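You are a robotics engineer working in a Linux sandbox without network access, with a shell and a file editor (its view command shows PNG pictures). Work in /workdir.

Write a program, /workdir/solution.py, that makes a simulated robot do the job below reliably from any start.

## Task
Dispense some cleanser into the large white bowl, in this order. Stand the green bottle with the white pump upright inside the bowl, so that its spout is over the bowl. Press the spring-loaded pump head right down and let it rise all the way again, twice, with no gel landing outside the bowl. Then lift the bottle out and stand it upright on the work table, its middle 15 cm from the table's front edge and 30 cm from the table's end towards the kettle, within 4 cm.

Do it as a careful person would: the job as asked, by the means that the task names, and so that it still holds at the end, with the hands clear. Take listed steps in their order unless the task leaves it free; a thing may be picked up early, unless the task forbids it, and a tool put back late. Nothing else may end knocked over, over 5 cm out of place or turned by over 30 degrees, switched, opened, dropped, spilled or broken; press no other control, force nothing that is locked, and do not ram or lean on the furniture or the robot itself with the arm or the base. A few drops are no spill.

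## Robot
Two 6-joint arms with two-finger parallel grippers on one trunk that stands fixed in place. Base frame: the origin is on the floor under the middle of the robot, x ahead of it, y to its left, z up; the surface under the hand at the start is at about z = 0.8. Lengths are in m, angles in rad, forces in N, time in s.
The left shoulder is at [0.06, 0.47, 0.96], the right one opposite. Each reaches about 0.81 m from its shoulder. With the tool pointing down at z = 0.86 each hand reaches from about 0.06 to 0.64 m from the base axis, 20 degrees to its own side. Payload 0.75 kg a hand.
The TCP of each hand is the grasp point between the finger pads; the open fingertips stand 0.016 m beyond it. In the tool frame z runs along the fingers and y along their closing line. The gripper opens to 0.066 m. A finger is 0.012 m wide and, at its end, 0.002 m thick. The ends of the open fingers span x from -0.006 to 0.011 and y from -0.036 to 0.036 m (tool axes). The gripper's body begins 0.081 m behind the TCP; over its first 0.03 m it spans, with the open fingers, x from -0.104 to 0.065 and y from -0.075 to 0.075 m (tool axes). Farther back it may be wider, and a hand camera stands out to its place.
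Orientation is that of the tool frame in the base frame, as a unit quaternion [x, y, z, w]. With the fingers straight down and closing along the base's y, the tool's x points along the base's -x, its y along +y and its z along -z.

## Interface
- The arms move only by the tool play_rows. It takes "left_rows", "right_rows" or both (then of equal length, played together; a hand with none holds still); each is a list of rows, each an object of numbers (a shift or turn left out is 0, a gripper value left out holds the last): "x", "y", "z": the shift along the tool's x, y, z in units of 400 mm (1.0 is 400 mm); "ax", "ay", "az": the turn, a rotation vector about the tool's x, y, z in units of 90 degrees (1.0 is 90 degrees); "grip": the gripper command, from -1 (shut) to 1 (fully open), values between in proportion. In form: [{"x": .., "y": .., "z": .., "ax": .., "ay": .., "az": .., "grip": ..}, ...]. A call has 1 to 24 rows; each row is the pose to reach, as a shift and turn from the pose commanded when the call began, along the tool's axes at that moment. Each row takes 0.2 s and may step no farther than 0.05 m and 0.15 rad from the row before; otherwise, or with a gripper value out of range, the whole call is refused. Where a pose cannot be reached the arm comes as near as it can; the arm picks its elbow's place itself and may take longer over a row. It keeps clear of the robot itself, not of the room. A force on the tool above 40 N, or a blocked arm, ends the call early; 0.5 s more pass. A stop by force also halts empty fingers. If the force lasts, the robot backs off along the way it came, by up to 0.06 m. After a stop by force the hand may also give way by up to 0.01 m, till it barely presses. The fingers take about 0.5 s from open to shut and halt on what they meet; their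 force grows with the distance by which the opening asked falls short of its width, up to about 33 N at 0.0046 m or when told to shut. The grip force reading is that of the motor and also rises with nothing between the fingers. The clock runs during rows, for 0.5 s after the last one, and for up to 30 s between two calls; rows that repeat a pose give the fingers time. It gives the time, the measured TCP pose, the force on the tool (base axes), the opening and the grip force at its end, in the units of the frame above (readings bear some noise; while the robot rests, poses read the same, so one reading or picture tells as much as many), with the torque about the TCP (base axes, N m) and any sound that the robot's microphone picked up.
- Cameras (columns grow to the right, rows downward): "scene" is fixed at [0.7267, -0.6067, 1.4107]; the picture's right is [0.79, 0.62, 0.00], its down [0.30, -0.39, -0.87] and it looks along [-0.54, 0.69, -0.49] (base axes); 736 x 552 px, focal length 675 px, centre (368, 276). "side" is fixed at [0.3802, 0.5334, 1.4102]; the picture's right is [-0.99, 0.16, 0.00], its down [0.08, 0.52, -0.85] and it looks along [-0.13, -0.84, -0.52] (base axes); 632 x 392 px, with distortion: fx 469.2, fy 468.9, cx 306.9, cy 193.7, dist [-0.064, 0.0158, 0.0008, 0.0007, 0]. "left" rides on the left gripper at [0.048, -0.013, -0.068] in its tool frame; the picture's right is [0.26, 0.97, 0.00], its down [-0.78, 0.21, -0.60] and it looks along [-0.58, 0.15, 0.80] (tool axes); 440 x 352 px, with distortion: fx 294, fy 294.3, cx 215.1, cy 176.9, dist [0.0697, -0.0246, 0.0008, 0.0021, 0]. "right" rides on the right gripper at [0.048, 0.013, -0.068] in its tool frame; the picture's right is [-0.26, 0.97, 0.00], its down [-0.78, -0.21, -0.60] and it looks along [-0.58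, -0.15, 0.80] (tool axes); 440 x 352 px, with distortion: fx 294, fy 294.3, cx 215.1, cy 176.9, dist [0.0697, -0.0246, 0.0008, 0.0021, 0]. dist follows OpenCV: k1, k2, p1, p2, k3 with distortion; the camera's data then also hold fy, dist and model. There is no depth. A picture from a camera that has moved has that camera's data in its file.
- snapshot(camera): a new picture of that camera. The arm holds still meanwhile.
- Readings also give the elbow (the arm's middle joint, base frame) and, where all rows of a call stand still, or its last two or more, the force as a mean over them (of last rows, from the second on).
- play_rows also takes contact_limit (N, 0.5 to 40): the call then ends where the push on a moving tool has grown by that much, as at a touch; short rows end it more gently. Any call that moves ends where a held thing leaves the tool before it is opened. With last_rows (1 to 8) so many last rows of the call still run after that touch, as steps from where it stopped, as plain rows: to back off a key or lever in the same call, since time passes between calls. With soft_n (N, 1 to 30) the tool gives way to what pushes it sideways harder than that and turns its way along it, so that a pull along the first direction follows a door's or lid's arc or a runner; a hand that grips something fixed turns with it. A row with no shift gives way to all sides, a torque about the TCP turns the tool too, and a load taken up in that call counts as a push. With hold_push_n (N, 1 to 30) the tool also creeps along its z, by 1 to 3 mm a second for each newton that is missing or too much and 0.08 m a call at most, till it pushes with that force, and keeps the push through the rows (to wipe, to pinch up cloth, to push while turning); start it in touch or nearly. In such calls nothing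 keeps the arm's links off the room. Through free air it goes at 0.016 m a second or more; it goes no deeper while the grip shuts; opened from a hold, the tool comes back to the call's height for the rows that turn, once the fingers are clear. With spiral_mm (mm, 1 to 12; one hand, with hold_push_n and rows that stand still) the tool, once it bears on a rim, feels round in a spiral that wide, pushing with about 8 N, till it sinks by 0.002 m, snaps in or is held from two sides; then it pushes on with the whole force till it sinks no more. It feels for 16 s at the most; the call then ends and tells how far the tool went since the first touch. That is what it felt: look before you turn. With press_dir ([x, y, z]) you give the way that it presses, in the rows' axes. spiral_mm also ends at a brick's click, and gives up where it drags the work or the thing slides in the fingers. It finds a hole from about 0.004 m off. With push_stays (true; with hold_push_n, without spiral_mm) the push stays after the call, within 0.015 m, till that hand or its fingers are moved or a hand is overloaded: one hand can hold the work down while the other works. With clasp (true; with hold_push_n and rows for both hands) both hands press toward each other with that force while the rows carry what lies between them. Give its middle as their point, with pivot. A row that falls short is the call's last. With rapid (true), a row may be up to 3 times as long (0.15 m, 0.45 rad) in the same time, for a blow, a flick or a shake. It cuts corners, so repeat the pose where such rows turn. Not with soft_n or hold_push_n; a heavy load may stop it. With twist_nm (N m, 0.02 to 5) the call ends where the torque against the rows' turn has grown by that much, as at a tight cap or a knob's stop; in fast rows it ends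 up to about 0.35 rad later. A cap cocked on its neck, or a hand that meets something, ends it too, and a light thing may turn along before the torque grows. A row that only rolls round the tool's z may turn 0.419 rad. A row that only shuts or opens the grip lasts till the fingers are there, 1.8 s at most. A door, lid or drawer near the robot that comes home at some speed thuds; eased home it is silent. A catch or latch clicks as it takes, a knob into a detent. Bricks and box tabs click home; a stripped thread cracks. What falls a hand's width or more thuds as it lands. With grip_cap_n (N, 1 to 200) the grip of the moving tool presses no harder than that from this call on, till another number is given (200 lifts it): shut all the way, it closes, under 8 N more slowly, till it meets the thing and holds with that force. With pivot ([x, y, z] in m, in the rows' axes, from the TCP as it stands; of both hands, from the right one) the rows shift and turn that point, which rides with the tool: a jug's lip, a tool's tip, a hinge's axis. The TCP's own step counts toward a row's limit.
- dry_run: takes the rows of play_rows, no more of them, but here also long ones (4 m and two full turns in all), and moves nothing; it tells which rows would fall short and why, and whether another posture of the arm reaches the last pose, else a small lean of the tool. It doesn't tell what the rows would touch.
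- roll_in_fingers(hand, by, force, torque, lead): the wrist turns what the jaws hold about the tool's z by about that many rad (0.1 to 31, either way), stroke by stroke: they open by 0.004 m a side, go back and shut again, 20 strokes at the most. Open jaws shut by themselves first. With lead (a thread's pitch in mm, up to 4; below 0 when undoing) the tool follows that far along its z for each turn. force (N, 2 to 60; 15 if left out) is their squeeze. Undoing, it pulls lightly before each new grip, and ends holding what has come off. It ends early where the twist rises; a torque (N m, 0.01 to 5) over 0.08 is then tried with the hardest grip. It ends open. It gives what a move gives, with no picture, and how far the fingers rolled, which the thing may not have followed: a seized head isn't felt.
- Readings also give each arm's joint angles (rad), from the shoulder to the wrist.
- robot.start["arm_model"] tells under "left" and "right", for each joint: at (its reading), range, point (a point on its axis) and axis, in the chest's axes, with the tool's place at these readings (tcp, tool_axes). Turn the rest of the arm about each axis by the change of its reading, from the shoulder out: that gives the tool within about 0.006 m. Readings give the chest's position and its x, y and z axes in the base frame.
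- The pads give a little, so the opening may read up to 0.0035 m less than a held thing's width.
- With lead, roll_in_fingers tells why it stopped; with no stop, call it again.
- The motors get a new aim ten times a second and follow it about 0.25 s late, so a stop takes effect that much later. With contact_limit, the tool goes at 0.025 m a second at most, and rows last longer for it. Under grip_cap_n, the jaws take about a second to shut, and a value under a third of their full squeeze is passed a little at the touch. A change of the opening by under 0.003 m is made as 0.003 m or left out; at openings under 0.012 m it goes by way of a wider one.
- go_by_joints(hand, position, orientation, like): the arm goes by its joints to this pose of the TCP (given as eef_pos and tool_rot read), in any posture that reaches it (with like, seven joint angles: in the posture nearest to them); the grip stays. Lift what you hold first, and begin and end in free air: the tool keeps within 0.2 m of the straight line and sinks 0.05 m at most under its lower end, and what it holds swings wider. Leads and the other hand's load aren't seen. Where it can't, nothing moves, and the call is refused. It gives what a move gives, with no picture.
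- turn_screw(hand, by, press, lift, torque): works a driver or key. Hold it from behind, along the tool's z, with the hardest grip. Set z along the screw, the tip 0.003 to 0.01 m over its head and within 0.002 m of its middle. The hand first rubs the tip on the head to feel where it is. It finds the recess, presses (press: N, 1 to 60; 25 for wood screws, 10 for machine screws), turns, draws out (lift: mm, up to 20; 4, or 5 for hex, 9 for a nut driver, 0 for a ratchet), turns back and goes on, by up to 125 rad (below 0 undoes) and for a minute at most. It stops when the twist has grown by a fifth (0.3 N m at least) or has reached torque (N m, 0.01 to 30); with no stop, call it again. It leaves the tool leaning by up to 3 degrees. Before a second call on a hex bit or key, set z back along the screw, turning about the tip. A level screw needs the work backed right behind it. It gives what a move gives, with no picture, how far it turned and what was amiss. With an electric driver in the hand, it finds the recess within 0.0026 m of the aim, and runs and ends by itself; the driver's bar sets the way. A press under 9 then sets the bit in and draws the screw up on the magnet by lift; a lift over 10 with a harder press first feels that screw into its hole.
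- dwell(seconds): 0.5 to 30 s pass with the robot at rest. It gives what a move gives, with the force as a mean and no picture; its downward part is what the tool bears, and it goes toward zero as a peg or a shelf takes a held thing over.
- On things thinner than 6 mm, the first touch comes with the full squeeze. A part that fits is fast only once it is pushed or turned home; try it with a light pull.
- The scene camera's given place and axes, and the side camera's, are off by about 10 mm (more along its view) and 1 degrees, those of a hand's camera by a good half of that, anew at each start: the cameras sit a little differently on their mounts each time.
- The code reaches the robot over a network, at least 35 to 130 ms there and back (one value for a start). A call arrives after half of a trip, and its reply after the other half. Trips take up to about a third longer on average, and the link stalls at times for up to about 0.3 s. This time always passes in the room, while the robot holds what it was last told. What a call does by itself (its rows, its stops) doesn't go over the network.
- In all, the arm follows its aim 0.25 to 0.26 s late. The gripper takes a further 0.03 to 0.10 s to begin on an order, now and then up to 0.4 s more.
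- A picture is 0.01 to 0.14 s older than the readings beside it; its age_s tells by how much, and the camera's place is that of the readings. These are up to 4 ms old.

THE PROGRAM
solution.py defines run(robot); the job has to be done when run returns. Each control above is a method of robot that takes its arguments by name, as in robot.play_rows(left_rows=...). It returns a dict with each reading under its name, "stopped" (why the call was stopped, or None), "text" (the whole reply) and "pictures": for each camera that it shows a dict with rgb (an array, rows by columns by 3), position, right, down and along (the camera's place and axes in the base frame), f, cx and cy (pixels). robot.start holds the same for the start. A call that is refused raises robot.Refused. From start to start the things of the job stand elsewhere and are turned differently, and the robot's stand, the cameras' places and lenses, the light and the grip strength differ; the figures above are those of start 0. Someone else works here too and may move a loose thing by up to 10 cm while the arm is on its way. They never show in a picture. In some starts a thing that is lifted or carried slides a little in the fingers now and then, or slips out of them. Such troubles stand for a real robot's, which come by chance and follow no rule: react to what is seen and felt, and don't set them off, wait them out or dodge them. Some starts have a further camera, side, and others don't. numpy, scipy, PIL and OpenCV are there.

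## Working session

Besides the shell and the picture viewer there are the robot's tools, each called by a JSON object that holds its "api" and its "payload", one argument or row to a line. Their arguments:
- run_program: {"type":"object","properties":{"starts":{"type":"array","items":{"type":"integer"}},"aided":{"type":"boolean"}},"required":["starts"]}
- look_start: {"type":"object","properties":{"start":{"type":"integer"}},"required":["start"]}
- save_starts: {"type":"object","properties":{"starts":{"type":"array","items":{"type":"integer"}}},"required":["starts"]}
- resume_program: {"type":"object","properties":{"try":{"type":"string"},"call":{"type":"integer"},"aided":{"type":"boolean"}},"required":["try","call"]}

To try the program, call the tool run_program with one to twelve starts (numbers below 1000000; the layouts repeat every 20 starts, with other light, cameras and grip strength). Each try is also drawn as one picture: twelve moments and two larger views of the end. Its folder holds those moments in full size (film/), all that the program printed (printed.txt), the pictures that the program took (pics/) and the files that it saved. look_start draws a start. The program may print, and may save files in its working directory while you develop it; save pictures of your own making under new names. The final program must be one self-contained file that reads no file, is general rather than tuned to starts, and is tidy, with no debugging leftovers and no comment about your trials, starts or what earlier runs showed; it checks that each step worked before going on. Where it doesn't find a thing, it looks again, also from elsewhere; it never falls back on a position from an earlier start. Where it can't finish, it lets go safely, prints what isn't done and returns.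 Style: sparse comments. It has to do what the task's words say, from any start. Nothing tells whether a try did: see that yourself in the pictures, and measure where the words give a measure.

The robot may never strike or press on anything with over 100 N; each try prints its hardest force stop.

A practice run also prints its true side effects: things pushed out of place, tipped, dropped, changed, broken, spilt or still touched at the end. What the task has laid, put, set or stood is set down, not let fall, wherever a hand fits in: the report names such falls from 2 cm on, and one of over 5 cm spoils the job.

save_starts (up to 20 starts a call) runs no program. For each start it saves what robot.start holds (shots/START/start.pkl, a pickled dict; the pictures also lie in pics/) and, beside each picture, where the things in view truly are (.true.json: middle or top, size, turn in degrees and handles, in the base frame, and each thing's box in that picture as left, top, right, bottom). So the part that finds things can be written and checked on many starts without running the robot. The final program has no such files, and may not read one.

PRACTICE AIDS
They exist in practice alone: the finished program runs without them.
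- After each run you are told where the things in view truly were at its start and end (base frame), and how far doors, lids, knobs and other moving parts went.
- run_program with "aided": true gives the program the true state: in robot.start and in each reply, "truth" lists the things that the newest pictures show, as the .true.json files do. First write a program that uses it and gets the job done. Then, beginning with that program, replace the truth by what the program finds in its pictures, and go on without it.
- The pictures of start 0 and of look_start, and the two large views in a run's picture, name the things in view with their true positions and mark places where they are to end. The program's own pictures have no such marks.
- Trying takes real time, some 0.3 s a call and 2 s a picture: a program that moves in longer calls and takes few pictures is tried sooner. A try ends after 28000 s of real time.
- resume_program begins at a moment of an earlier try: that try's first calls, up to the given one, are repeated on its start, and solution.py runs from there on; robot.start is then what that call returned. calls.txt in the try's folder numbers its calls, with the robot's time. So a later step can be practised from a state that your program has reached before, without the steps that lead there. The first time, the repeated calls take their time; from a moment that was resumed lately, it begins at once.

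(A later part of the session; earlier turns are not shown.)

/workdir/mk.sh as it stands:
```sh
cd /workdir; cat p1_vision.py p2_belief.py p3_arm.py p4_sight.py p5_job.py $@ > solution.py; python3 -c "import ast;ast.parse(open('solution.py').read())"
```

```bash
cd /workdir && cat p5_job.py
```

```text
PITCH, PRESS_PITCH = 13 * DEG, 55 * DEG
NECK_IN_HAND, FINGERTIP = np.array([0.0035, 0, 0.002]), np.array([0.007, 0, 0.0164])
HEAD_TOP, CARRY_HEIGHT = 0.186, 0.1
LIFT_REACH, PUT_REACH, FOLDED_REACH = 0.69, 0.72, 0.58
HAND_POINTS = np.array([(x * share, y * share, z) for z, share in ((0.016, 0.3), (-0.03, 0.6), (-0.081, 1), (-0.15, 1))
                        for x in (-0.1, -0.02, 0.065) for y in (-0.075, 0, 0.075)])
FROM_FRONT, FROM_END, STROKES = 0.15, 0.3, 2

# Lookouts as (x, y, z, pitch, roll), the angles in degrees.
LOOKOUTS = [{"left": (0.24, 0.2, 1.15, 85, -15), "right": (0.24, -0.2, 1.15, 85, 30)},
            {"right": (0.3, -0.36, 1.15, 85, 0), "left": (0.3, 0.06, 1.13, 80, -40)},
            {"left": (0.33, 0.33, 1.15, 75, 15), "right": (0.33, -0.06, 1.12, 72, 45)}]
CORNER_LOOKOUTS = [(0.25, 0.36, 1.16, 100, -15), (0.3, 0.46, 1.15, 102, 15), (0.22, 0.26, 1.18, 95, -45)]
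PARKING = {"left": CORNER_LOOKOUTS[0], "right": (0.25, -0.36, 1.16, 100, 15)}


def spout_clearance(angle):
    """Room between fingers and spout when it points this far from the hand: between the fingers or outside them."""
    return np.interp(abs(wrap(angle)), np.radians([4, 10, 20, 60, 70, 78]), [10, 8, -2, -2, 5, 10]) / 1000


def lopsided(axis):
    """How far a tilted bottle's edge lies below the middle of its foot."""
    return BOTTLE_RADIUS * np.linalg.norm(axis[:2])


class Job(Cell):
    def __init__(self, robot):
        super().__init__(robot)
        self.sight = Sight(self.belief)
        self.strokes, self.table_found, self.stood, self.tried = 0, False, False, []
        for hand, arm in self.arms.items():
            view = View(hand, robot.start["pictures"][hand])
            fingers = self.belief.search(view, "fingers", finger_shape(arm.posture().opening))
            if fingers.quality > 0.6:
                self.belief.fuse(view, "fingers", fingers)

    def place(self, thing):
        return self.belief.pose(thing)[1]

    def axis(self):
        return self.belief.pose("bottle")[0][:, 2]

    def on_bottle(self, height):
        return self.place("bottle") + height * self.axis()

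    def bowl_floor(self):
        return self.place("bowl") + UP * BOWL_FLOOR

    def goal(self):
        rot, corner = self.belief.pose("table")
        goal = corner + rot @ [FROM_FRONT, -FROM_END, 0]
        away = (goal - self.place("bowl")) * [1, 1, 0]
        return goal + unit(away) * np.clip(0.135 - np.linalg.norm(away), 0, 0.025)

    def upright(self, within=15 * DEG):
        return self.axis()[2] > np.cos(within)

    def stands_at(self, place, within):
        gap = self.place("bottle") - place
        return self.stood and self.upright(5 * DEG) and abs(gap[2]) < 0.006 and np.linalg.norm(gap[:2]) < within

    def other(self, arm):
        return self.arms["left" if arm.hand == "right" else "right"]

    def post(self, arm, lookout):
        if np.linalg.norm(arm.pose()[1] - lookout[:3]) > 0.03:
            arm.move(np.array(lookout[:3]), (lookout[3] * DEG, 0, lookout[4] * DEG), 0.03)

    def make_way(self, arm):
        self.post(self.other(arm), PARKING[self.other(arm).hand])

    def survey(self):
        """Find the bowl and the bottle, from one pair of lookouts after another."""
        missing = ["bowl", "bottle"]
        for lookouts in LOOKOUTS:
            for hand, lookout in lookouts.items():
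                self.post(self.arms[hand], lookout)
            views = [self.look(name) for name in (*HANDS, *self.fixed)]
            missing = [thing for thing in missing if not self.sight.find(views, thing)]
            if not missing or (missing == ["bottle"] and self.sight.find_fallen(views)):
                return
        raise Trouble(f"no {' or '.join(missing)} is to be seen")

    def find_table(self):
        """Find the table's front corner at the kettle's end, which is on the robot's left."""
        for quality, lookout in product((0.72, 0.55), CORNER_LOOKOUTS):
            self.post(self.arms["left"], lookout)
            if self.sight.see(self.look("left"), "table", quality, 0.7):
                for name in self.fixed:
                    self.sight.see(self.look(name), "table", 0.7, 0.4)
                return
        raise Trouble("the table's corner is not to be seen")

    def follow(self, arm, visible=0.2):
        """Look at the standing bottle from the hand, allowing for more error if need be."""
        view = self.look(arm.hand)
        if self.sight.see(view, "bottle", visible=visible):
            return
        self.belief.loosen("bottle", [0.008, 0.008, 0.001, DEG, DEG])
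        self.belief.loosen(arm.hand + " slop", 2 * Belief.SLOP)
        if not self.sight.see(view, "bottle", 0.6, visible):
            raise Trouble("the bottle is not where it was")

    def best_swing(self, arm, foot):
        """The swing that keeps the fingers clearest of the spout, and the room it leaves (below 0: none)."""
        neck = foot + UP * NECK
        swings = np.radians(sorted(range(-40, 41, 2), key=abs))
        room = spout_clearance(self.sight.spout() - arm.bearing(neck) - np.pi - swings)
        room[[not arm.reaches(neck + 0.004 * heading(arm.bearing(neck)), level(PITCH, s)) for s in swings]] = -1
        best = np.argmax(room - 0.003 * abs(swings))
        return swings[best], room[best]

    def square(self, rot):
        """The way of the fingers, made square to the bottle's axis."""
        return unit(rot[:, 2] - self.axis() * (rot[:, 2] @ self.axis()))

    def face_neck(self, arm, attitude, back, within=0.02, rise=0.0):
        neck = self.on_bottle(NECK)
        rot = arm.rotation(neck, attitude)
        if self.upright():
            back = np.clip(arm.radius(neck) - 0.085 - arm.length * np.cos(attitude[0]), 0, back)
        arm.move(neck - rot @ NECK_IN_HAND - back * self.square(rot) + rise * UP, attitude, within)

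    def take_neck(self, arm, attitude):
        """Close in on the neck with a look after every step, and grip it."""
        self.face_neck(arm, attitude, 0.09, 0.008)
        self.follow(arm)
        arm.grip(0.048)
        for back, within in ((0.05, 0.003), (0.02, 0.003), (0, 0.0018)):
            self.face_neck(arm, attitude, back, within)
            self.follow(arm)
        if not 0.022 < arm.grip(0, 3) < 0.034:
            raise Trouble("the fingers missed the neck")
        self.belief.take(arm.hand)
        self.stood = False
        self.check_hold(arm)

    def pick(self, arm):
        self.make_way(arm)
        self.face_neck(arm, level(45 * DEG), 0.16, rise=0.07)
        arm.grip(0.066)
        self.follow(arm)
        self.face_neck(arm, level(22 * DEG), 0.12, rise=0.015)
        self.follow(arm)
        swing, room = self.best_swing(arm, self.place("bottle"))
        if room < 0:
            raise Trouble(f"the {arm.hand} hand can't get past the spout")
        self.take_neck(arm, level(PITCH, swing))
        foot = self.place("bottle")
        inward = -heading(arm.bearing(foot))
        if arm.radius(foot) > LIFT_REACH + 0.01:
            arm.shift(UP * 0.02)  # too far to lift: ease its weight and slide it nearer
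            self.carry(arm, foot + inward * (arm.radius(foot) - LIFT_REACH + 0.03) + UP * 0.015, 0.03, swing)
        foot = self.on_bottle(NECK) * [1, 1, 0] + UP * (foot[2] + CARRY_HEIGHT)
        self.carry(arm, foot, 0.015, swing)
        if swing:
            self.carry(arm, foot + inward * max(0.0, arm.radius(foot) - FOLDED_REACH), 0.02)

    def fallen_grasp(self):
        """The arm and attitude for the fallen bottle's neck: square to it, from the robot's side, clear of the bowl."""
        neck, axis, bowl = self.on_bottle(NECK), self.axis(), self.place("bowl")
        options = []
        for arm, around, along in product(self.arms.values(), range(-180, 180, 8), (-10, 4, 16, 30)):
            way = turn(axis * around * DEG) @ unit(np.cross(axis, np.cross(axis, UP)))
            rot = np.stack([-axis, np.cross(axis, way), way], 1) @ turn([0, along * DEG, 0])
            pitch, swing, roll = attitude = np.clip(arm.attitude(neck, rot), -170 * DEG, 170 * DEG)
            points = neck + HAND_POINTS @ rot.T - bowl
            room = np.min(points[:, 2] - BOWL_RIM * (np.linalg.norm(points[:, :2], axis=1) < 0.09))
            if arm.reaches(neck - 0.09 * way, attitude) and arm.reaches(neck + 0.005 * way, attitude):
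                cost = (abs(along - 8) * DEG + abs(pitch - 45 * DEG) + abs(swing) + 0.1 * abs(roll)
                        + 100 * max(0.007 - room, 0) + 10 * max(arm.radius(neck) - 0.62, 0)
                        + sum(rot[:, 2] @ tried > np.cos(12 * DEG) for tried in self.tried))
                options.append((cost, arm, attitude))
        if not options:
            raise Trouble("the fallen bottle is out of reach")
        _, arm, attitude = min(options, key=lambda option: option[0])
        self.tried.append(arm.rotation(neck, attitude)[:, 2])
        return arm, attitude

    def pick_fallen(self):
        """Take the fallen bottle by the neck and raise it on its foot: held out level, it would turn in the fingers."""
        arm, attitude = self.fallen_grasp()
        self.make_way(arm)
        self.face_neck(arm, attitude, 0.12, rise=0.05)
        self.belief.loosen("bottle", [0.003, 0.003, 0.003, 0.03, 0.03])
        self.follow(arm)
        self.take_neck(arm, attitude)
        self.tried = []
        lowest = self.place("bottle")[2] - lopsided(self.axis())
        begin = spot = self.on_bottle(0.06)
        if np.linalg.norm((self.place("bottle") - self.place("bowl"))[:2]) < 0.07:
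            spot = self.place("bowl")
        spot = spot - heading(arm.bearing(spot)) * max(arm.radius(spot) - LIFT_REACH + 0.02, 0)
        across = np.array([attitude[0], 0, np.clip(attitude[2], -90 * DEG, 90 * DEG)])
        attitudes = [*np.linspace(attitude, across, int(abs(attitude[2] - across[2]) / 0.25) + 1)[1:],
                     *np.linspace(across, level(8 * DEG), 8)[1:]]
        arm.rise(0.003)
        for share, attitude in zip(np.linspace(0, 1, len(attitudes)), attitudes):
            middle = begin + share * (spot - begin)
            (rot, pos), neck = arm.pose(), self.on_bottle(NECK)
            change = arm.rotation(neck, attitude) @ rot.T
            axis = unit(np.maximum(change @ self.axis(), [-1, -1, 0.15]))
            foot = np.r_[(middle - 0.06 * axis)[:2], lowest + lopsided(axis)]
            arm.move(arm.in_reach(foot + NECK * axis - change @ (neck - pos), attitude), attitude, 0.015, 0.012)
            self.check_hold(arm)
        self.carry(arm, np.r_[spot[:2], lowest + CARRY_HEIGHT], 0.015)

    def check_hold(self, arm):
        """Measure anew how the bottle hangs in the fingers."""
        view = self.look(arm.hand)
        for slide in (0.001, 0.006, 0.012):
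            self.belief.loosen("bottle", [0.6 * slide, 0.6 * slide, slide, 12 * slide, 12 * slide])
            if arm.posture().opening > 0.003 and self.sight.see(view, "bottle", visible=0.12):
                return
        raise Trouble("the bottle has left its place in the fingers")

    def hang(self, arm, foot, swing=0.0):
        """The hand's place and attitude that hold the bottle upright with its foot there."""
        rot, pos = arm.pose()
        axis = rot.T @ self.axis()
        attitude = level(np.clip(np.arcsin(-axis[2]), 0, 40 * DEG), swing)
        attitude[2] += np.clip(np.arctan2(axis[1], -axis[0]), -0.4, 0.4)
        return foot - arm.rotation(foot, attitude) @ rot.T @ (self.place("bottle") - pos), attitude

    def carry(self, arm, foot, within, swing=0.0):
        arm.move(*self.hang(arm, foot, swing), within, 0.015)
        self.check_hold(arm)

    def check_bowl(self, watcher):
        """Tells whether the bowl is where it was, and finds it if not."""
        bowl = self.place("bowl")
        radius = np.clip(watcher.radius(bowl) - 0.32, 0.22, 0.52)
        x, y, _ = watcher.shoulder + radius * heading(watcher.bearing(bowl))
        pitch = 30 + np.degrees(np.arctan2(0.3, watcher.radius(bowl) - radius + 0.07))
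        self.post(watcher, (x, y, 1.1, pitch, 15 if watcher.hand == "left" else -15))
        views = [self.look(name) for name in (watcher.hand, *self.fixed)]
        if sum(self.sight.see(view, "bowl", 0.5) for view in views) > 0.2:
            for view in views:
                self.sight.see(view, "bottle", 0.5)
            return True
        if not self.sight.find(views, "bowl"):
            raise Trouble("the bowl is not to be seen")
        return False

    def put_in_bowl(self, arm):
        for height, within in ((CARRY_HEIGHT - BOWL_FLOOR, 0.006), (0.04, 0.003)):
            self.carry(arm, self.bowl_floor() + UP * height, within)
            if not self.check_bowl(self.other(arm)):
                raise Trouble("the bowl is not where it was")
        self.set_down(arm, self.bowl_floor())

    def put(self, arm, place):
        self.make_way(arm)
        self.carry(arm, place + UP * CARRY_HEIGHT, 0.02)
        self.carry(arm, place + UP * 0.04, 0.008)
        self.set_down(arm, place)

    def lower(self, arm, place):
        """Lower the bottle in steps until it sinks no more; gives how far the hand's aim has run ahead."""
        heights, ahead = [self.place("bottle")[2] - place[2]], 0.0
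        by_pump = arm.posture().opening < 0.02 or arm.pose()[1][2] > self.on_bottle(NECK + 0.014)[2]
        lowest = 0.002 if by_pump else -0.006  # having slid that far, it would pump if pushed
        for _ in range(24):
            if arm.step(*self.hang(arm, place + UP * min(heights[-1] - 0.004, 0.6 * heights[-1]))):
                break
            if heights[-1] > 0.016 >= self.place("bottle")[2] - place[2]:
                self.check_hold(arm)
            heights.append(self.place("bottle")[2] - place[2])
            ahead = ahead + 0.004 if heights[-2] - heights[-1] < 0.001 else 0.0
            if ahead > 0.007 and (heights[-1] < 0.004 or arm.push() > 20) or heights[-1] < lowest:
                return ahead
        raise Trouble("the bottle could not be lowered")

    def set_down(self, arm, place):
        place = place + UP * lopsided(self.axis())
        arm.shift(min(0.9 * self.lower(arm, place), 0.016) * UP)
        self.check_hold(arm)
        if self.place("bottle")[2] > place[2] + 0.007:
            raise Trouble("the bottle has landed on something")
        self.let_go(arm)

    def let_go(self, arm):
        arm.grip(0.036)
        arm.grip(0.056)
        self.belief.let_go()
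        self.stood, self.sight.votes = True, np.zeros(len(YAWS))
        self.follow(arm)
        self.back_out(arm)
        self.follow(arm)
        self.withdraw(arm)

    def over_head(self, arm, height, back=0.0, within=0.003):
        top = self.on_bottle(HEAD_TOP)
        target = top - arm.rotation(top, level(PRESS_PITCH)) @ FINGERTIP
        arm.move(target + UP * height - back * heading(arm.bearing(top)), level(PRESS_PITCH), within)
        return target

    def stroke(self, arm):
        """Press the head until it stops sinking at the end of its travel, and let it rise."""
        self.over_head(arm, 0.015)
        self.follow(arm, 0.06)
        target = self.over_head(arm, 0.006)
        self.follow(arm, 0.06)
        depths = [target[2] - arm.pose()[1][2]]
        while len(depths) < 28 and depths[-1] < 0.02:
            stopped = arm.step(target - UP * (depths[-1] + 0.0035), level(PRESS_PITCH))
            depths.append(target[2] - arm.pose()[1][2])
            if stopped or arm.push() > 33 or (depths[-1] > 0.009 and depths[-1] - depths[-4:][0] < 0.001):
                break
        full = 0.0105 < max(depths) < 0.019
        self.strokes += int(full)
        self.over_head(arm, 0.015, -0.004, 0.005)
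        self.call("dwell", seconds=1.5)
        self.follow(arm, 0.06)
        if not full:
            raise Trouble(f"the pump went down by {max(depths):.4f} m")

    def pump(self, arm):
        if not self.check_bowl(self.other(arm)) or not self.stands_at(self.bowl_floor(), 0.015):
            raise Trouble("the bottle does not stand in the bowl")
        self.over_head(arm, 0.035, 0.075, 0.015)
        self.follow(arm, 0.06)
        arm.grip(0.003)
        while self.strokes < STROKES:
            self.stroke(arm)
        self.over_head(arm, 0.06, 0.08, 0.015)
        arm.grip(0.066)

    def handover_place(self):
        """A place near the table's front edge, clear of bowl and goal, that both hands reach well."""
        rot, corner = self.belief.pose("table")
        places = [corner + rot @ [x, -y, 0] for x in np.arange(0.08, 0.22, 0.01) for y in np.arange(0.1, 0.8, 0.01)]
        return min((place for place in places if np.linalg.norm(place - self.place("bowl")) > 0.16
                    and np.linalg.norm(place - self.goal()) > 0.08),
                   key=lambda place: max(arm.radius(place) for arm in self.arms.values()))

    def choose_arm(self, place):
        foot = self.place("bottle")

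        def cost(arm):
            return (self.best_swing(arm, foot)[1] < 0.003, max(arm.radius(foot), LIFT_REACH),
                    max(arm.radius(foot) + PUT_REACH - LIFT_REACH, arm.radius(place)))

        return min(self.arms.values(), key=cost)

    def bring(self, into_bowl):
        """Take the bottle to the bowl or the goal, or, if that is too far for one arm, to where the other takes over."""
        place = self.bowl_floor() if into_bowl else self.goal()
        if not self.belief.holder and self.upright():
            self.pick(self.choose_arm(place))
        elif not self.belief.holder:
            self.pick_fallen()
        arm = self.arms[self.belief.holder]
        if arm.radius(place) > max(PUT_REACH, self.other(arm).radius(place)):
            self.put(arm, self.handover_place())
        elif into_bowl:
            self.put_in_bowl(arm)
        else:
            self.put(arm, place)

    def back_out(self, arm):
        """Draw the open fingers straight back from the neck."""
        rot, pos = arm.pose()
        arm.rise(0.004)
        arm.shift(-self.square(rot) * np.clip(arm.radius(pos) - 0.28, 0, 0.085))

    def withdraw(self, arm):
        """Raise the empty hand above the work, in line with its arm."""
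        rot, pos = arm.pose()
        pitch, swing, _ = arm.attitude(pos, rot)
        if abs(swing) > 3 * DEG:
            arm.move(pos, level(pitch))
        if pos[2] < 1.06:
            attitude = level(np.clip(pitch, 40 * DEG, 65 * DEG))
            arm.move(arm.in_reach(np.r_[pos[:2], 1.08], attitude, 0.06), attitude, 0.03)

    def holding(self):
        """The arm that still holds the bottle, if any."""
        if self.belief.holder and self.arms[self.belief.holder].posture().opening < 0.003:
            self.belief.let_go()
        return self.arms.get(self.belief.holder)

    def clear_hands(self):
        for arm in self.arms.values():
            if arm.pose()[1][2] < self.place("table")[2] + HEAD_TOP:
                arm.grip(max(0.056, arm.posture().opening))
                self.back_out(arm)
            self.withdraw(arm)
            arm.grip(0.066)

    def recover(self):
        """Get back to a state to go on from: the bottle held clear, or the hands clear and everything found."""
        arm, missing = self.holding(), self.place("table")[2] + CARRY_HEIGHT - self.place("bottle")[2]
        if not arm:
            self.clear_hands()
            self.survey()
        elif missing > 0.01:
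            arm.rise(missing + 0.01)

    def give_up(self):
        """Stand a held bottle on the table, or else lower it by feel, and take the hands away."""
        with suppress(Trouble, self.robot.Refused):
            if arm := self.holding():
                self.put(arm, self.handover_place())
        with suppress(Trouble, self.robot.Refused):
            if arm := self.holding():
                arm.sink()
                arm.grip(0.056)
                self.belief.let_go()
                arm.rise(0.01)
            self.clear_hands()

    def left_to_do(self):
        steps = [f"{STROKES - self.strokes} of {STROKES} pump strokes into the bowl"] * (self.strokes < STROKES)
        if steps or not self.stands_at(self.goal(), 0.035):
            return steps + ["standing the bottle at its place on the table"]
        return ["the last check of the bottle's place"]

    def next_step(self):
        """Do what is next; tells whether the job is done."""
        if not self.table_found:
            self.survey()
            self.find_table()
            self.table_found = True
        elif self.strokes < STROKES and self.stands_at(self.bowl_floor(), 0.015):
            self.pump(min(self.arms.values(), key=lambda arm: arm.radius(self.place("bowl"))))
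        elif self.strokes < STROKES or not self.stands_at(self.goal(), 0.02):
            self.bring(self.strokes < STROKES)
        else:
            self.survey()
            return self.stands_at(self.goal(), 0.025)
        return False


def run(robot):
    job, shaken, troubles = Job(robot), False, 0
    for _ in range(60):
        try:
            if shaken:
                job.recover()
                shaken = False
            if job.next_step():
                print("Done: pumped twice into the bowl, and the bottle stands at its place.")
                return
        except (Trouble, ValueError, robot.Refused) as trouble:
            print("Trouble:", trouble)
            shaken, troubles = True, troubles + 1
            if troubles > 12:
                break
    job.give_up()
    print("Not done:", "; ".join(job.left_to_do()))
```

```bash
cd /workdir && sed -n '1,200p' runs/024_start26/dev.txt | cut -c1-200 | grep -v '^     see' | head -70; ls runs | tail -20
```

```text
== survey
#1 158 l d357 [ 242.1  194.5 1149. ] [ 85.   1. -16.] q [-0.   1.8] F [  8. -11.   6.] 0.0554  [0.627, 0.015, 0.871] 0 -0.0
#2 161 r d154 [ 238.6 -203.1 1150.8] [85. -0. 30.] q [-0.   1.8] F [ -6. -11. -10.] 0.0659  [0.627, 0.015, 0.871] 0 -0.0
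     FIND bowl 6 True [ 448.7 -169.7  802.5] [0. 0. 1.] spout 0 [..5]
     FIND bottle 4 True [626.1  32.8 800.7] [-0.  0.  1.] spout 324 [..5]
== find_table
#7 185 l d160 [ 245.5  365.2 1158.5] [101.   4. -12.] q [0.  2.1] F [ 9. -7.  6.] 0.0554  [0.627, 0.015, 0.871] 0 -0.0
     MISS [8] side table q1.00 v0.25 mis-1 [327.  450.6 800.7]  
== pick
#11 190 r d160 [ 253.4 -354.6 1159.3] [99.  2. 16.] q [0. 2.] F [9. 7. 8.] 0.0659  [0.627, 0.015, 0.871] 0 -0.0
#12 193 l d380 [ 493.1  121.  1021.6] [46.  2.  7.] q [0.  0.6] F [-9.  9. -1.] 0.0554  [0.627, 0.015, 0.871] 0 -0.0
#13 194 l d0 [ 493.9  120.5 1022.2] [46.  2.  7.] q [-0.   0.6] F [-15.  12.  -5.] 0.0659  [0.627, 0.015, 0.871] 0 -0.0
#15 197 l d78 [524.6  84.4 965.1] [22. -1. -0.] q [-0.  -0.2] F [ 4. -3.  7.] 0.0659  [0.627, 0.015, 0.871] 0 -0.0
== take_neck
#18 202 l d42 [556.2  78.7 937.9] [14. -2. -1.] q [ 0.  -0.4] F [-12.  11.   6.] 0.0659  [0.627, 0.015, 0.871] 0 -0.0
#20 204 l d0 [556.5  78.8 938.3] [14. -2. -1.] q [ 0.  -0.4] F [-10.   9.   5.] 0.048  [0.627, 0.015, 0.871] 0 -0.0
#21 205 l d45 [593.3  53.8 945.7] [12. -2. -1.] q [-0.  -0.4] F [-17.  11.   2.] 0.048  [0.627, 0.015, 0.871] 0 -0.0
#23 207 l d32 [619.6  35.1 944.4] [13. -1.  0.] q [-0.  -0.2] F [-18.  14.   3.] 0.048  [0.627, 0.015, 0.871] 0 -0.0
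#25 208 l d20 [636.3  24.6 945.2] [13. -1. -0.] q [-0.  -0.2] F [-21.  14.   2.] 0.048  [0.627, 0.015, 0.871] 0 -0.0
#26 210 l d2 [638.4  24.2 945.9] [13. -1. -0.] q [ 0.  -0.2] F [-20.  16.   3.] 0.048  [0.627, 0.015, 0.871] 0 -0.0
#27 211 l d6 [636.1  20.6 947. ] [13. -1. -1.] q [ 0.  -0.2] F [ 6. -4.  5.] 0.048  [0.627, 0.015, 0.871] 0 -0.0
#28 212 l d5 [633.1  21.9 940.1] [13. -1. -1.] q [-0.  -0.2] F [ 9. -7.  3.] 0.048  [0.627, 0.015, 0.871] 0 -0.0
#29 213 l d7 [633.5  23.3 936.6] [14. -1. -0.] q [-0.  -0.2] F [-16.  11.  -1.] 0.048  [0.627, 0.015, 0.871] 0 -0.0
#30 214 l d11 [635.8  24.2 939.8] [14. -1. -1.] q [ 0.  -0.2] F [-11.  10.  -2.] 0.048  [0.627, 0.015, 0.871] 0 -0.0
#31 215 l d5 [637.2  23.7 943.6] [13. -1. -1.] q [ 0.  -0.2] F [-8.  5. -2.] 0.048  [0.627, 0.015, 0.871] 0 -0.0
#33 217 l d0 [637.1  23.  944.9] [13. -1. -0.] q [ 0.  -0.2] F [-11.   7.  -0.] 0.0298  [0.628, 0.016, 0.871] 0 -0.0
#35 219 l d20 [636.7  23.7 944.8] [14. -0. -0.] q [ 0.1 -0.1] F [-2.  2. -7.] 0.0298  [0.628, 0.016, 0.871] 0 -0.0
#36 221 l d71 [581.5  61.4 964.9] [12. -2. -1.] q [-0.  -0.3] F [ 19. -14.  -2.] 0.0083  [0.586, 0.041, 0.872] 1 -0.0
     MISS [16] left bottle q0.09 v0.18 mis-1 [580.1  58.2 822.2] [0.4 1.2] inhand [ 3.2 -0.   1. ] [ -0.1 -12.4]
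     MISS [16] left bottle q0.85 v0.18 mis32 [580.1  58.2 822.2] [0.4 1.2] inhand [ 3.2 -0.   1. ] [ -0.1 -12.4]
#38 226 l d100 [ 580.8   68.2 1059.9] [11. -1. -1.] q [ 0.  -0.1] F [-1. -0.  0.] 0.0 stopped in row 8 (left hand): the held thing left the tool; th [0.556, 0.071, 0.871] 0 -0.0
!! Trouble: the left hand was stopped
== recover
== withdraw
#39 227 r d0 [ 253.8 -361.2 1159.4] [100.   1.  15.] q [0. 2.] F [-1. -1. -4.] 0.0659  [0.556, 0.071, 0.871] 0 -0.0
== withdraw
#40 229 l d28 [ 575.7   93.9 1084.7] [39.  3. -1.] q [0.  0.7] F [-20.  15.  -9.] 0.0  [0.556, 0.071, 0.871] 0 -0.0
#42 233 l d0 [ 576.3   93.5 1085.7] [39.  3. -1.] q [0.  0.7] F [-7.  5.  0.] 0.0659  [0.556, 0.071, 0.871] 0 -0.0
== survey
#43 236 l d359 [ 254.8  200.1 1139.5] [ 85.   6. -18.] q [-0.   1.8] F [  9. -12.   7.] 0.0659  [0.556, 0.071, 0.871] 0 -0.0
#44 240 r d162 [ 240.6 -203.9 1147.7] [85.  1. 30.] q [-0.   1.8] F [ -5. -10. -10.] 0.0659  [0.556, 0.071, 0.871] 0 -0.0
     FIND bowl 6 True [ 454.8 -189.1  802.3] [0. 0. 1.] spout 324 [..20]
     FIND bottle 3 True [564.6  77.8 801.9] [-0.  0.  1.] spout 318 [..20]
== pick
#49 260 r d157 [ 251.1 -352.9 1159.4] [99.  2. 15.] q [0. 2.] F [7. 7. 5.] 0.0659  [0.556, 0.071, 0.871] 0 -0.0
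#50 264 l d227 [ 426.9  170.2 1029. ] [46.  2.  5.] q [0.  0.5] F [ 0. -2.  7.] 0.0659  [0.556, 0.071, 0.871] 0 -0.0
#51 265 l d0 [ 426.8  170.3 1028.5] [46.  2.  5.] q [0.  0.5] F [ 0. -2.  7.] 0.0659  [0.556, 0.071, 0.871] 0 -0.0
#53 267 l d83 [457.4 138.8 961. ] [22. -1. -1.] q [-0.  -0.3] F [ 3. -2.  7.] 0.0659  [0.556, 0.071, 0.871] 0 -0.0
== take_neck
#56 272 l d39 [485.2 131.9 938.9] [14. -2. -2.] q [ 0.  -0.6] F [-11.   7.   6.] 0.0659  [0.556, 0.071, 0.871] 0 -0.0
#57 273 l d10 [492.  133.5 944.7] [13. -2. -1.] q [-0.  -0.6] F [-12.   7.   4.] 0.0659  [0.556, 0.071, 0.871] 0 -0.0
#59 275 l d0 [492.7 133.2 944.7] [12. -2. -1.] q [-0.  -0.6] F [-11.   6.   1.] 0.048  [0.556, 0.071, 0.871] 0 -0.0
#60 276 l d40 [524.6 110.2 945.1] [13. -2. -0.] q [-0.  -0.6] F [-14.   9.   3.] 0.048  [0.556, 0.071, 0.871] 0 -0.0
#62 278 l d30 [549.6  92.8 945.7] [13. -2.  0.] q [ 0.  -0.5] F [-14.  12.   3.] 0.048  [0.556, 0.071, 0.871] 0 -0.0
#64 280 l d20 [563.6  78.4 944.3] [13. -2. -0.] q [ 0.  -0.4] F [-15.  11.   3.] 0.048  [0.556, 0.071, 0.871] 0 -0.0
#66 282 l d0 [564.8  77.8 944.6] [13. -2. -0.] q [-0.  -0.4] F [-14.  10.   3.] 0.0301  [0.556, 0.071, 0.871] 0 -0.0
#68 285 l d100 [ 568.9   79.9 1003.9] [16. -1. -1.] q [ 0.  -0.2] F [ -0.   2. -16.] 0.0301  [0.559, 0.073, 0.93] 1 -0.0
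#69 287 l d40 [ 564.9   79.7 1044.6] [13. -1. -1.] q [ 0.  -0.2] F [  2.  -0. -13.] 0.0301  [0.558, 0.07, 0.971] 3 -0.0
== put
#71 290 l d103 [ 487.9  143.6 1055. ] [13. -1. -2.] q [-0.  -0.3] F [ 16. -11.  -8.] 0.0285  [0.481, 0.134, 0.981] 4 -0.0
#73 293 l d70 [ 484.9  143.1 1007.4] [14. -2. -2.] q [ 0.  -0.4] F [ 2. -2.  4.] 0.0285  [0.477, 0.135, 0.933] 4 -0.0
#74 294 l d23 [487.9 144.6 984.2] [16. -2. -2.] q [ 0.  -0.4] F [ 3. -2.  5.] 0.0285  [0.477, 0.137, 0.91] 2 -0.0
== set_down
#76 296 l d15 [488.7 144.8 969.6] [17. -2. -2.] q [-0.  -0.5] F [ 2. -3.  5.] 0.0285  [0.477, 0.138, 0.895] 1 -0.0
#77 297 l d10 [488.5 145.2 960.7] [16. -2. -2.] q [-0.  -0.5] F [ 3. -2.  5.] 0.0285  [0.477, 0.138, 0.886] 2 -0.0
#79 299 l d6 [489.1 146.2 954.7] [16. -2. -2.] q [ 0.  -0.5] F [ 4. -1.  4.] 0.0285  [0.478, 0.139, 0.88] 2 -0.0
#80 300 l d4 [488.4 145.6 950.4] [16. -2. -2.] q [ 0.  -0.5] F [ 3. -1.  4.] 0.0285  [0.477, 0.138, 0.876] 2 -0.0
#81 301 l d4 [487.4 144.  946.2] [17. -2. -2.] q [-0.  -0.5] F [ 2. -3.  5.] 0.0285  [0.476, 0.137, 0.872] 1 -0.0
#82 302 l d4 [488.  143.3 946.2] [16. -2. -2.] q [ 0.  -0.6] F [ 3. -2.  7.] 0.0285  [0.477, 0.137, 0.872] 1 -0.0
#83 303 l d4 [488.1 143.5 946.2] [16. -2. -2.] q [ 0.  -0.6] F [ 1. -0.  5.] 0.0285  [0.477, 0.137, 0.872] 1 -0.0
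020_start10
020_start13
020_start19
020_start2
020_start21
021_start0
021_start13
021_start29
022_start18
022_start19
022_start2
022_start26
022_start34
022_start4
023_start13
023_start25
023_start26
023_start32
023_start36
024_start26
```

```bash
cd /workdir && sh mk.sh && awk 'length>120{print FILENAME": "FNR}' solution.py; python3 -m pyflakes solution.py 2>&1 | head; wc solution.py; cp solution.py final_v1.py; grep -n '#' solution.py
```

```text
solution.py: 1068
python3.13: No module named pyflakes
 1172  6898 57793 solution.py
15:# Profiles from foot to top: radius, height, and the look of the edge from there on.
535:            self.cell.call("dwell", seconds=1.5)  # the hand sways once the wrist has passed through straight
625:# How a fallen bottle rests, on the table or in the bowl: its lean, the height of its middle, the lean's doubt.
729:# Lookouts as (x, y, z, pitch, roll), the angles in degrees.
873:            arm.shift(UP * 0.02)  # too far to lift: ease its weight and slide it nearer
983:        lowest = 0.002 if by_pump else -0.006  # having slid that far, it would pump if pushed
```

{"api": "run_program", "payload": {
  "starts": [101,103,105,106,108,109],
  "aided": false
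}}

```text
start 101: the program ran to its end; ended at 340 s after 255 calls; force stops 0; side effects: none; picture: runs/025_start101/film.png
truly, at the start (base frame, m): cleanser bottle middle [0.544, 0.068, 0.871], turned -64.0 degrees; splash bowl middle [0.458, -0.115, 0.833], turned -91.0 degrees; cleanser pump middle [0.548, 0.06, 0.975], slid to -0.0 (shut 0.0, open 0.013); work table top [0.708, -0.219, 0.8], turned 180.0 degrees
truly, at the end (base frame, m): cleanser bottle middle [0.48, 0.138, 0.871], turned -41.0 degrees; splash bowl middle [0.458, -0.115, 0.833], turned -91.0 degrees; cleanser pump middle [0.486, 0.132, 0.975], slid to -0.0 (shut 0.0, open 0.013); work table top [0.708, -0.219, 0.8], turned 180.0 degrees
truly, parts that move: cleanser pump slides from 0 (shut) to 13 (open) mm: -0 at the start, -0 to 13 on the way, -0 at the end; work table brush drawer slides from 0 (shut) to 328 (open) mm: 0 at the start, 0 to 0 on the way, 0 at the end; timer dial turns from 0 (shut) to 180 (open) degrees: 0 at the start, 0 to 0 on the way, 0 at the end; work table mask drawer slides from 0 (shut) to 328 (open) mm: -0 at the start, -0 to -0 on the way, -0 at the end
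Trouble: the bottle is not where it was
Done: pumped twice into the bowl, and the bottle stands at its place.

start 103: the program ran to its end; ended at 226 s after 178 calls; force stops 0; side effects: none; picture: runs/025_start103/film.png
truly, at the start (base frame, m): cleanser bottle middle [0.459, 0.118, 0.871], turned -38.0 degrees; splash bowl middle [0.356, -0.134, 0.833], turned 4.0 degrees; cleanser pump middle [0.466, 0.113, 0.975], slid to -0.0 (shut 0.0, open 0.013); work table top [0.658, -0.169, 0.8], turned -180.0 degrees
truly, at the end (base frame, m): cleanser bottle middle [0.428, 0.188, 0.871], turned -33.0 degrees; splash bowl middle [0.356, -0.134, 0.833], turned 4.0 degrees; cleanser pump middle [0.435, 0.183, 0.975], slid to -0.0 (shut 0.0, open 0.013); work table top [0.658, -0.169, 0.8], turned -180.0 degrees
truly, parts that move: cleanser pump slides from 0 (shut) to 13 (open) mm: -0 at the start, -0 to 13 on the way, -0 at the end; work table brush drawer slides from 0 (shut) to 328 (open) mm: 0 at the start, 0 to 0 on the way, 0 at the end; timer dial turns from 0 (shut) to 180 (open) degrees: 0 at the start, 0 to 0 on the way, 0 at the end; work table mask drawer slides from 0 (shut) to 328 (open) mm: -0 at the start, -0 to -0 on the way, -0 at the end
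Done: pumped twice into the bowl, and the bottle stands at its place.

start 105: the program ran to its end; ended at 363 s after 284 calls; force stops 0; side effects: none; picture: runs/025_start105/film.png
truly, at the start (base frame, m): cleanser bottle middle [0.572, 0.056, 0.871], turned -45.0 degrees; splash bowl middle [0.473, -0.25, 0.833], turned 110.0 degrees; cleanser pump middle [0.578, 0.05, 0.975], slid to -0.0 (shut 0.0, open 0.013); work table top [0.708, -0.219, 0.8], turned 180.0 degrees
truly, at the end (base frame, m): cleanser bottle middle [0.478, 0.14, 0.871], turned -31.0 degrees; splash bowl middle [0.473, -0.25, 0.833], turned 110.0 degrees; cleanser pump middle [0.486, 0.135, 0.975], slid to -0.0 (shut 0.0, open 0.013); work table top [0.708, -0.219, 0.8], turned 180.0 degrees
truly, parts that move: cleanser pump slides from 0 (shut) to 13 (open) mm: -0 at the start, -0 to 13 on the way, -0 at the end; work table brush drawer slides from 0 (shut) to 328 (open) mm: 0 at the start, 0 to 0 on the way, 0 at the end; timer dial turns from 0 (shut) to 180 (open) degrees: 0 at the start, 0 to 0 on the way, 0 at the end; work table mask drawer slides from 0 (shut) to 328 (open) mm: -0 at the start, -0 to -0 on the way, -0 at the end
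Done: pumped twice into the bowl, and the bottle stands at its place.

start 106: the program ran to its end; ended at 347 s after 279 calls; force stops 0; side effects: none; picture: runs/025_start106/film.png
truly, at the start (base frame, m): cleanser bottle middle [0.598, 0.061, 0.871], turned -28.0 degrees; splash bowl middle [0.446, -0.195, 0.833], turned 159.0 degrees; cleanser pump middle [0.606, 0.057, 0.975], slid to -0.0 (shut 0.0, open 0.013); work table top [0.708, -0.219, 0.8], turned 180.0 degrees
truly, at the end (base frame, m): cleanser bottle middle [0.478, 0.134, 0.871], turned -28.0 degrees; splash bowl middle [0.446, -0.195, 0.833], turned 159.0 degrees; cleanser pump middle [0.485, 0.13, 0.975], slid to -0.0 (shut 0.0, open 0.013); work table top [0.708, -0.219, 0.8], turned 180.0 degrees
truly, parts that move: cleanser pump slides from 0 (shut) to 13 (open) mm: -0 at the start, -0 to 13 on the way, -0 at the end; work table brush drawer slides from 0 (shut) to 328 (open) mm: 0 at the start, 0 to 0 on the way, 0 at the end; timer dial turns from 0 (shut) to 180 (open) degrees: 0 at the start, 0 to 0 on the way, 0 at the end; work table mask drawer slides from 0 (shut) to 328 (open) mm: -0 at the start, -0 to -0 on the way, -0 at the end
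Done: pumped twice into the bowl, and the bottle stands at its place.

start 108: the program ran to its end; ended at 234 s after 183 calls; force stops 0; side effects: none; picture: runs/025_start108/film.png
truly, at the start (base frame, m): cleanser bottle middle [0.469, 0.066, 0.871], turned 132.0 degrees; splash bowl middle [0.41, -0.113, 0.833], turned 6.0 degrees; cleanser pump middle [0.463, 0.072, 0.975], slid to -0.0 (shut 0.0, open 0.013); work table top [0.658, -0.219, 0.8], turned -180.0 degrees; timer dial middle [0.605, -0.115, 0.837], turned to 0.0 degrees (shut 0.0, open 180.0)
truly, at the end (base frame, m): cleanser bottle middle [0.426, 0.141, 0.871], turned 129.0 degrees; splash bowl middle [0.41, -0.113, 0.833], turned 6.0 degrees; cleanser pump middle [0.42, 0.147, 0.975], slid to -0.0 (shut 0.0, open 0.013); work table top [0.658, -0.219, 0.8], turned -180.0 degrees
truly, parts that move: cleanser pump slides from 0 (shut) to 13 (open) mm: -0 at the start, -0 to 13 on the way, -0 at the end; timer dial turns from 0 (shut) to 180 (open) degrees: 0 at the start, 0 to 0 on the way, 0 at the end; work table brush drawer slides from 0 (shut) to 328 (open) mm: 0 at the start, 0 to 0 on the way, 0 at the end; work table mask drawer slides from 0 (shut) to 328 (open) mm: -0 at the start, -0 to -0 on the way, -0 at the end
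Done: pumped twice into the bowl, and the bottle stands at its place.

start 109: the program ran to its end; ended at 226 s after 184 calls; force stops 0; side effects: none; picture: runs/025_start109/film.png
truly, at the start (base frame, m): cleanser bottle middle [0.517, 0.101, 0.871], turned 150.0 degrees; splash bowl middle [0.376, -0.139, 0.833], turned -103.0 degrees; cleanser pump middle [0.509, 0.105, 0.975], slid to -0.0 (shut 0.0, open 0.013); work table top [0.658, -0.169, 0.8], turned -180.0 degrees; timer dial middle [0.605, -0.065, 0.837], turned to 0.0 degrees (shut 0.0, open 180.0)
truly, at the end (base frame, m): cleanser bottle middle [0.428, 0.187, 0.871], turned 144.0 degrees; splash bowl middle [0.376, -0.139, 0.833], turned -103.0 degrees; cleanser pump middle [0.421, 0.192, 0.975], slid to -0.0 (shut 0.0, open 0.013); work table top [0.658, -0.169, 0.8], turned -180.0 degrees
truly, parts that move: cleanser pump slides from 0 (shut) to 13 (open) mm: -0 at the start, -0 to 13 on the way, -0 at the end; timer dial turns from 0 (shut) to 180 (open) degrees: 0 at the start, 0 to 0 on the way, 0 at the end; work table brush drawer slides from 0 (shut) to 328 (open) mm: 0 at the start, 0 to 0 on the way, 0 at the end; work table mask drawer slides from 0 (shut) to 328 (open) mm: -0 at the start, -0 to -0 on the way, -0 at the end
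Done: pumped twice into the bowl, and the bottle stands at its place.
```

View /workdir/runs/025_start101/film.png

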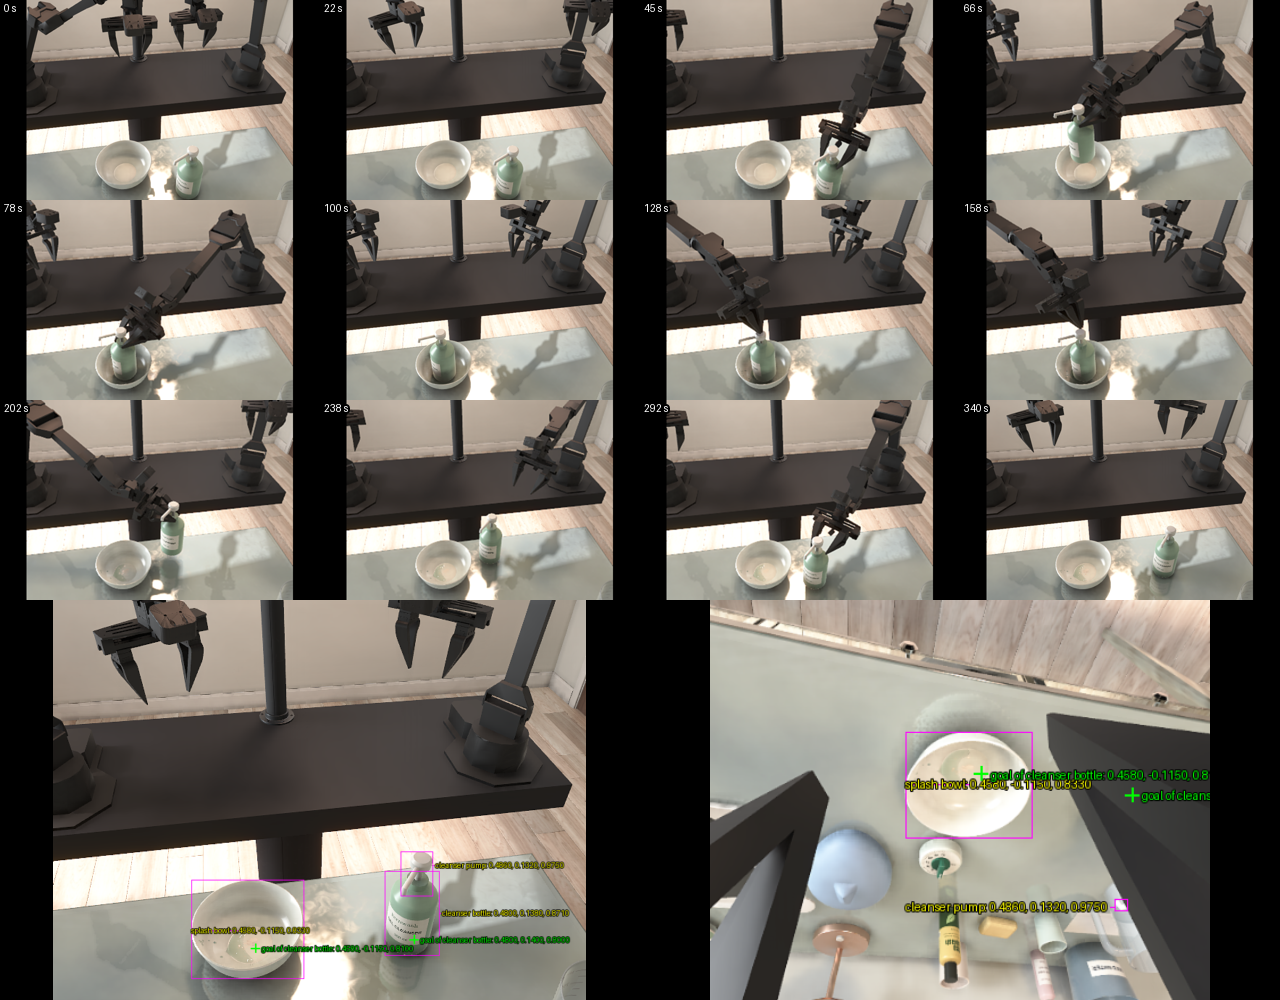

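```bash
cd /workdir && sed -n 1068p solution.py; ls runs/025_start101; ls runs/025_start101/film; head -30 runs/025_start101/calls.txt | cut -c1-200; cat runs/025_start101/printed.txt
```

```text
        """Take the bottle to the bowl or the goal, or, if that is too far for one arm, to where the other takes over."""
calls.txt
film
film.png
pics
printed.txt
solution.py
00_0s.png
01_22s.png
02_45s.png
03_66s.png
04_78s.png
05_100s.png
06_128s.png
07_158s.png
08_202s.png
09_238s.png
10_292s.png
11_340s.png
1 3.6 s play_rows
2 6.0 s play_rows
3 6.2 s snapshot
4 6.3 s snapshot
5 6.4 s snapshot
6 6.5 s snapshot
7 21.3 s play_rows
8 21.4 s snapshot
9 22.0 s snapshot
10 22.3 s snapshot
11 25.6 s play_rows
12 29.4 s play_rows
13 30.4 s play_rows
14 30.5 s snapshot
15 33.1 s play_rows
16 35.2 s dwell
17 35.4 s snapshot
18 37.1 s play_rows
19 37.2 s snapshot
20 39.1 s play_rows
21 40.3 s play_rows
22 40.4 s snapshot
23 42.3 s play_rows
24 42.4 s snapshot
25 44.3 s play_rows
26 45.4 s play_rows
27 46.5 s play_rows
28 47.5 s play_rows
29 48.5 s play_rows
30 48.6 s snapshot
Trouble: the bottle is not where it was
Done: pumped twice into the bowl, and the bottle stands at its place.
```

```bash
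cd /workdir && sed -i 's|"""Take the bottle to the bowl or the goal, or, if that is too far for one arm, to where the other takes over."""|"""Take the bottle to the bowl or the goal or, if that is too far, to where the other arm can take over."""|' p5_job.py && ls *.py && cat dev.py && for f in odd.py mix.py; do echo "--- $f"; cat $f; done
```

```text
base_exp.py
dev.py
e1.py
e2.py
e3.py
e4.py
e5.py
final_v1.py
mix.py
mkres.py
odd.py
p1_vision.py
p2_belief.py
p3_arm.py
p4_sight.py
p5_job.py
res.py
solution.py
stem.py
t_bowl.py
t_cal.py
t_crop.py
t_err.py
t_err2.py
t_fall.py
t_find.py
t_fing.py
t_fing2.py
t_fing3.py
t_geo.py
t_geo2.py
t_geo3.py
t_green.py
t_j.py
t_list.py
t_log.py
t_mont.py
t_mont2.py
t_prof.py
t_prof2.py
t_q.py
t_seen.py
t_sp.py
t_still.py
t_sum.py
t_z.py
top.py
util.py
vis0.py


import pickle, builtins, time, functools
np.set_printoptions(precision=4, suppress=True, linewidth=200)
LOG=[]; OUT=open('dev.txt','w')
def say(*a): builtins.print(*a,file=OUT,flush=True)
def print(*a): say('!!',*a); builtins.print(*a)
def things(r):
    t=r.get('truth') or []; t=t['things'] if isinstance(t,dict) else t
    return {x['name']:x for x in t}
_call=Cell.call
def call(self,control,**k):
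    r=_call(self,control,**k); e={a:b for a,b in self.readings.items() if a not in('pictures','arm_model')}
    e['control']=control; e['args']=k
    LOG.append(e); T=things(r)
    if control!='snapshot':
        for h in HANDS:
            if h+'_rows' in k:
                a=self.arms[h]; R,p=a.pose(); n=k[h+'_rows']
                tb=T.get('cleanser bottle',{}); tw=T.get('splash bowl',{})
                say(f"#{len(LOG)} {r['clock']:.0f} {h[0]} d{np.linalg.norm([n[-1].get(c,0) for c in 'xyz'])*400:.0f}",(p*1000).round(1),np.degrees(a.attitude(p,R)).round(0),'q',a.posture().joints[4:6].round(1),'F',np.round(r[h+'_contact_force']),r[h+'_opening'],(r['stopped'] or '')[:62],*([tb.get('centre'),tb.get('tilt'),T.get('cleanser pump',{}).get('now')] if T else []),*[f'{a}:{b}' for a,b in r.items() if 'sound' in a or 'heard' in a or 'micro' in a])
    return r
Cell.call=call
_see=Sight.see
QUIET=[0]
def see(self,view,thing,*a,**k):
    s=_see(self,view,thing,*a,**k); m=LAST[0]; b=self.belief
    if not QUIET[0]:
        extra=''
        if thing=='bottle' and b.holder:
            r,p=b.tool(b.holder); br,bp=b.pose('bottle'); extra=f'inhand {(r.T@(bp+NECK*br[:,2]-p)*1000).round(1)} {np.degrees((r.T@br[:,2])[1:]).round(1)}'
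        elif thing=='bottle': extra=f'spout {np.degrees(self.spout()):.0f}'
        say(f'     {"see" if s else "MISS"} [{view.idx}] {view.name} {thing}',f'q{m.quality:.2f} v{m.visible:.2f} mis{getattr(m,"misfit",-1):.0f}' if m else None,(b.pose(thing)[1]*1000).round(1),np.degrees(b.pose(thing)[0][:2,2]).round(1) if thing=='bottle' else '',extra)
    return s
Sight.see=see
_find=Sight.choose
def find(self,views,thing,*a):
    QUIET[0]=1; ok=_find(self,views,thing,*a); QUIET[0]=0
    say('     FIND',thing,len(a[0]),ok,(self.belief.pose(thing)[1]*1000).round(1),self.belief.pose(thing)[0][:,2].round(2),f'spout {np.degrees(self.spout()):.0f}',f'[..{len(SEEN)-1}]'); return ok
Sight.choose=find
def traced(name):
    f=getattr(Job,name)
    def g(self,*a,**k):
        say('==',name); return f(self,*a,**k)
    setattr(Job,name,g)
for n in ('survey','find_table','pick','pick_fallen','take_neck','put_in_bowl','put','set_down','let_go','stroke','pump','back_out','withdraw','recover'): traced(n)
SEEN=[]; LAST=[None]
_search=search
def search(view,shape,*a,**k):
    m=LAST[0]=_search(view,shape,*a,**k)
    if not hasattr(view,'idx'):
        view.idx=len(SEEN); SEEN.append((view.name,len(LOG),cv2.imencode('.jpg',view.rgb,[1,92])[1],np.packbits(view.maps[...,2]>0),[]))
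    if m: SEEN[view.idx][4].append((m.px.astype('f4'),m.hits.astype('f2'),m.quality,m.visible))
    return m
_run=run
def run(robot):
    if 'RESUME' in globals(): RESUME(robot)
    try: _run(robot)
    finally:
        pickle.dump(({a:b for a,b in robot.start.items() if a!='pictures'},LOG),open('log.pkl','wb'))
        pickle.dump(SEEN,open('seen.pkl','wb'))
        import resource; say('maxrss MB',resource.getrusage(0).ru_maxrss//1024,'cpu',round(time.process_time()))
--- odd.py

_ci=Cell.__init__
def ci(self,robot):
    _ci(self,robot); self.fixed=['scene']
Cell.__init__=ci
_pib,_put=Job.put_in_bowl,Job.put; DONE=[0,0]
def far(s,a):
    if not DONE[1] and s.place('table')[0]>0.31:
        DONE[1]=1; say('FAR'); _put(s,a,np.array([0.625,0.03,s.place('table')[2]])); return True
def pib(s,a):
    if far(s,a): return
    if not DONE[0]:
        DONE[0]=1; say('BOWL SHIFT'); s.belief.x[s.belief.at['bowl'][:2]]+=[-0.02,0.07 if a.hand=='left' else -0.07]
    _pib(s,a)
Job.put_in_bowl=pib
Job.put=lambda s,a,p: far(s,a) or _put(s,a,p)
--- mix.py

SALT=2; BOWLMODE=(42,45)
DONE=[0]
def sabotage(self,arm):
    DONE[0]=1; seed=int(abs(self.robot.start['right_eef_pos'][0])*1e4)+SALT; rnd=np.random.default_rng(seed)
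    self.make_way(arm); self.strokes=2
    if rnd.random()<0.4 and arm.radius(self.place('bowl'))<0.72:
        place=self.place('bowl')+heading(rnd.uniform(0,6.28))*rnd.uniform(0.02,0.06); say('SAB bowl',place-self.place('bowl'))
        self.carry(arm,place+UP*0.095,0.006)
    else:
        for _ in range(999):
            place=np.array([rnd.uniform(0.38,0.52),rnd.uniform(-0.25,0.25),0.8])
            if np.linalg.norm(place-self.place('bowl'))>0.17 and 0.45<arm.radius(place)<0.68: break
        self.carry(arm,place+UP*0.1,0.02)
        pos,att=self.hang(arm,place+UP*0.02); a=rnd.uniform(0,6.28)
        d=np.array([np.cos(a),0,np.sin(a)])*48*DEG; d[0]=max(d[0],-25*DEG); say('SAB table',place,np.degrees(d))
        arm.move(pos,att+d)
    arm.grip(0.066); self.belief.let_go(); self.belief.x[self.belief.at['bottle']][3:]=0
    rot,pos=arm.pose(); arm.shift(-0.06*unit(rot[:,2]*[1,1,0])+0.03*UP); self.call('dwell',seconds=4)
    raise Trouble('tipped over for practice')

_pib,_put=Job.put_in_bowl,Job.put
def first(s,a):
    if s.place('table')[0]>0.31:
        DONE[0]=1; s.strokes=2; say('FAR'); _put(s,a,np.array([0.635,0.02,s.place('table')[2]]))
    else: sabotage(s,a)
Job.put_in_bowl=lambda s,a:_pib(s,a) if DONE[0] else first(s,a)
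Job.put=lambda s,a,p:_put(s,a,p) if DONE[0] else first(s,a)
```

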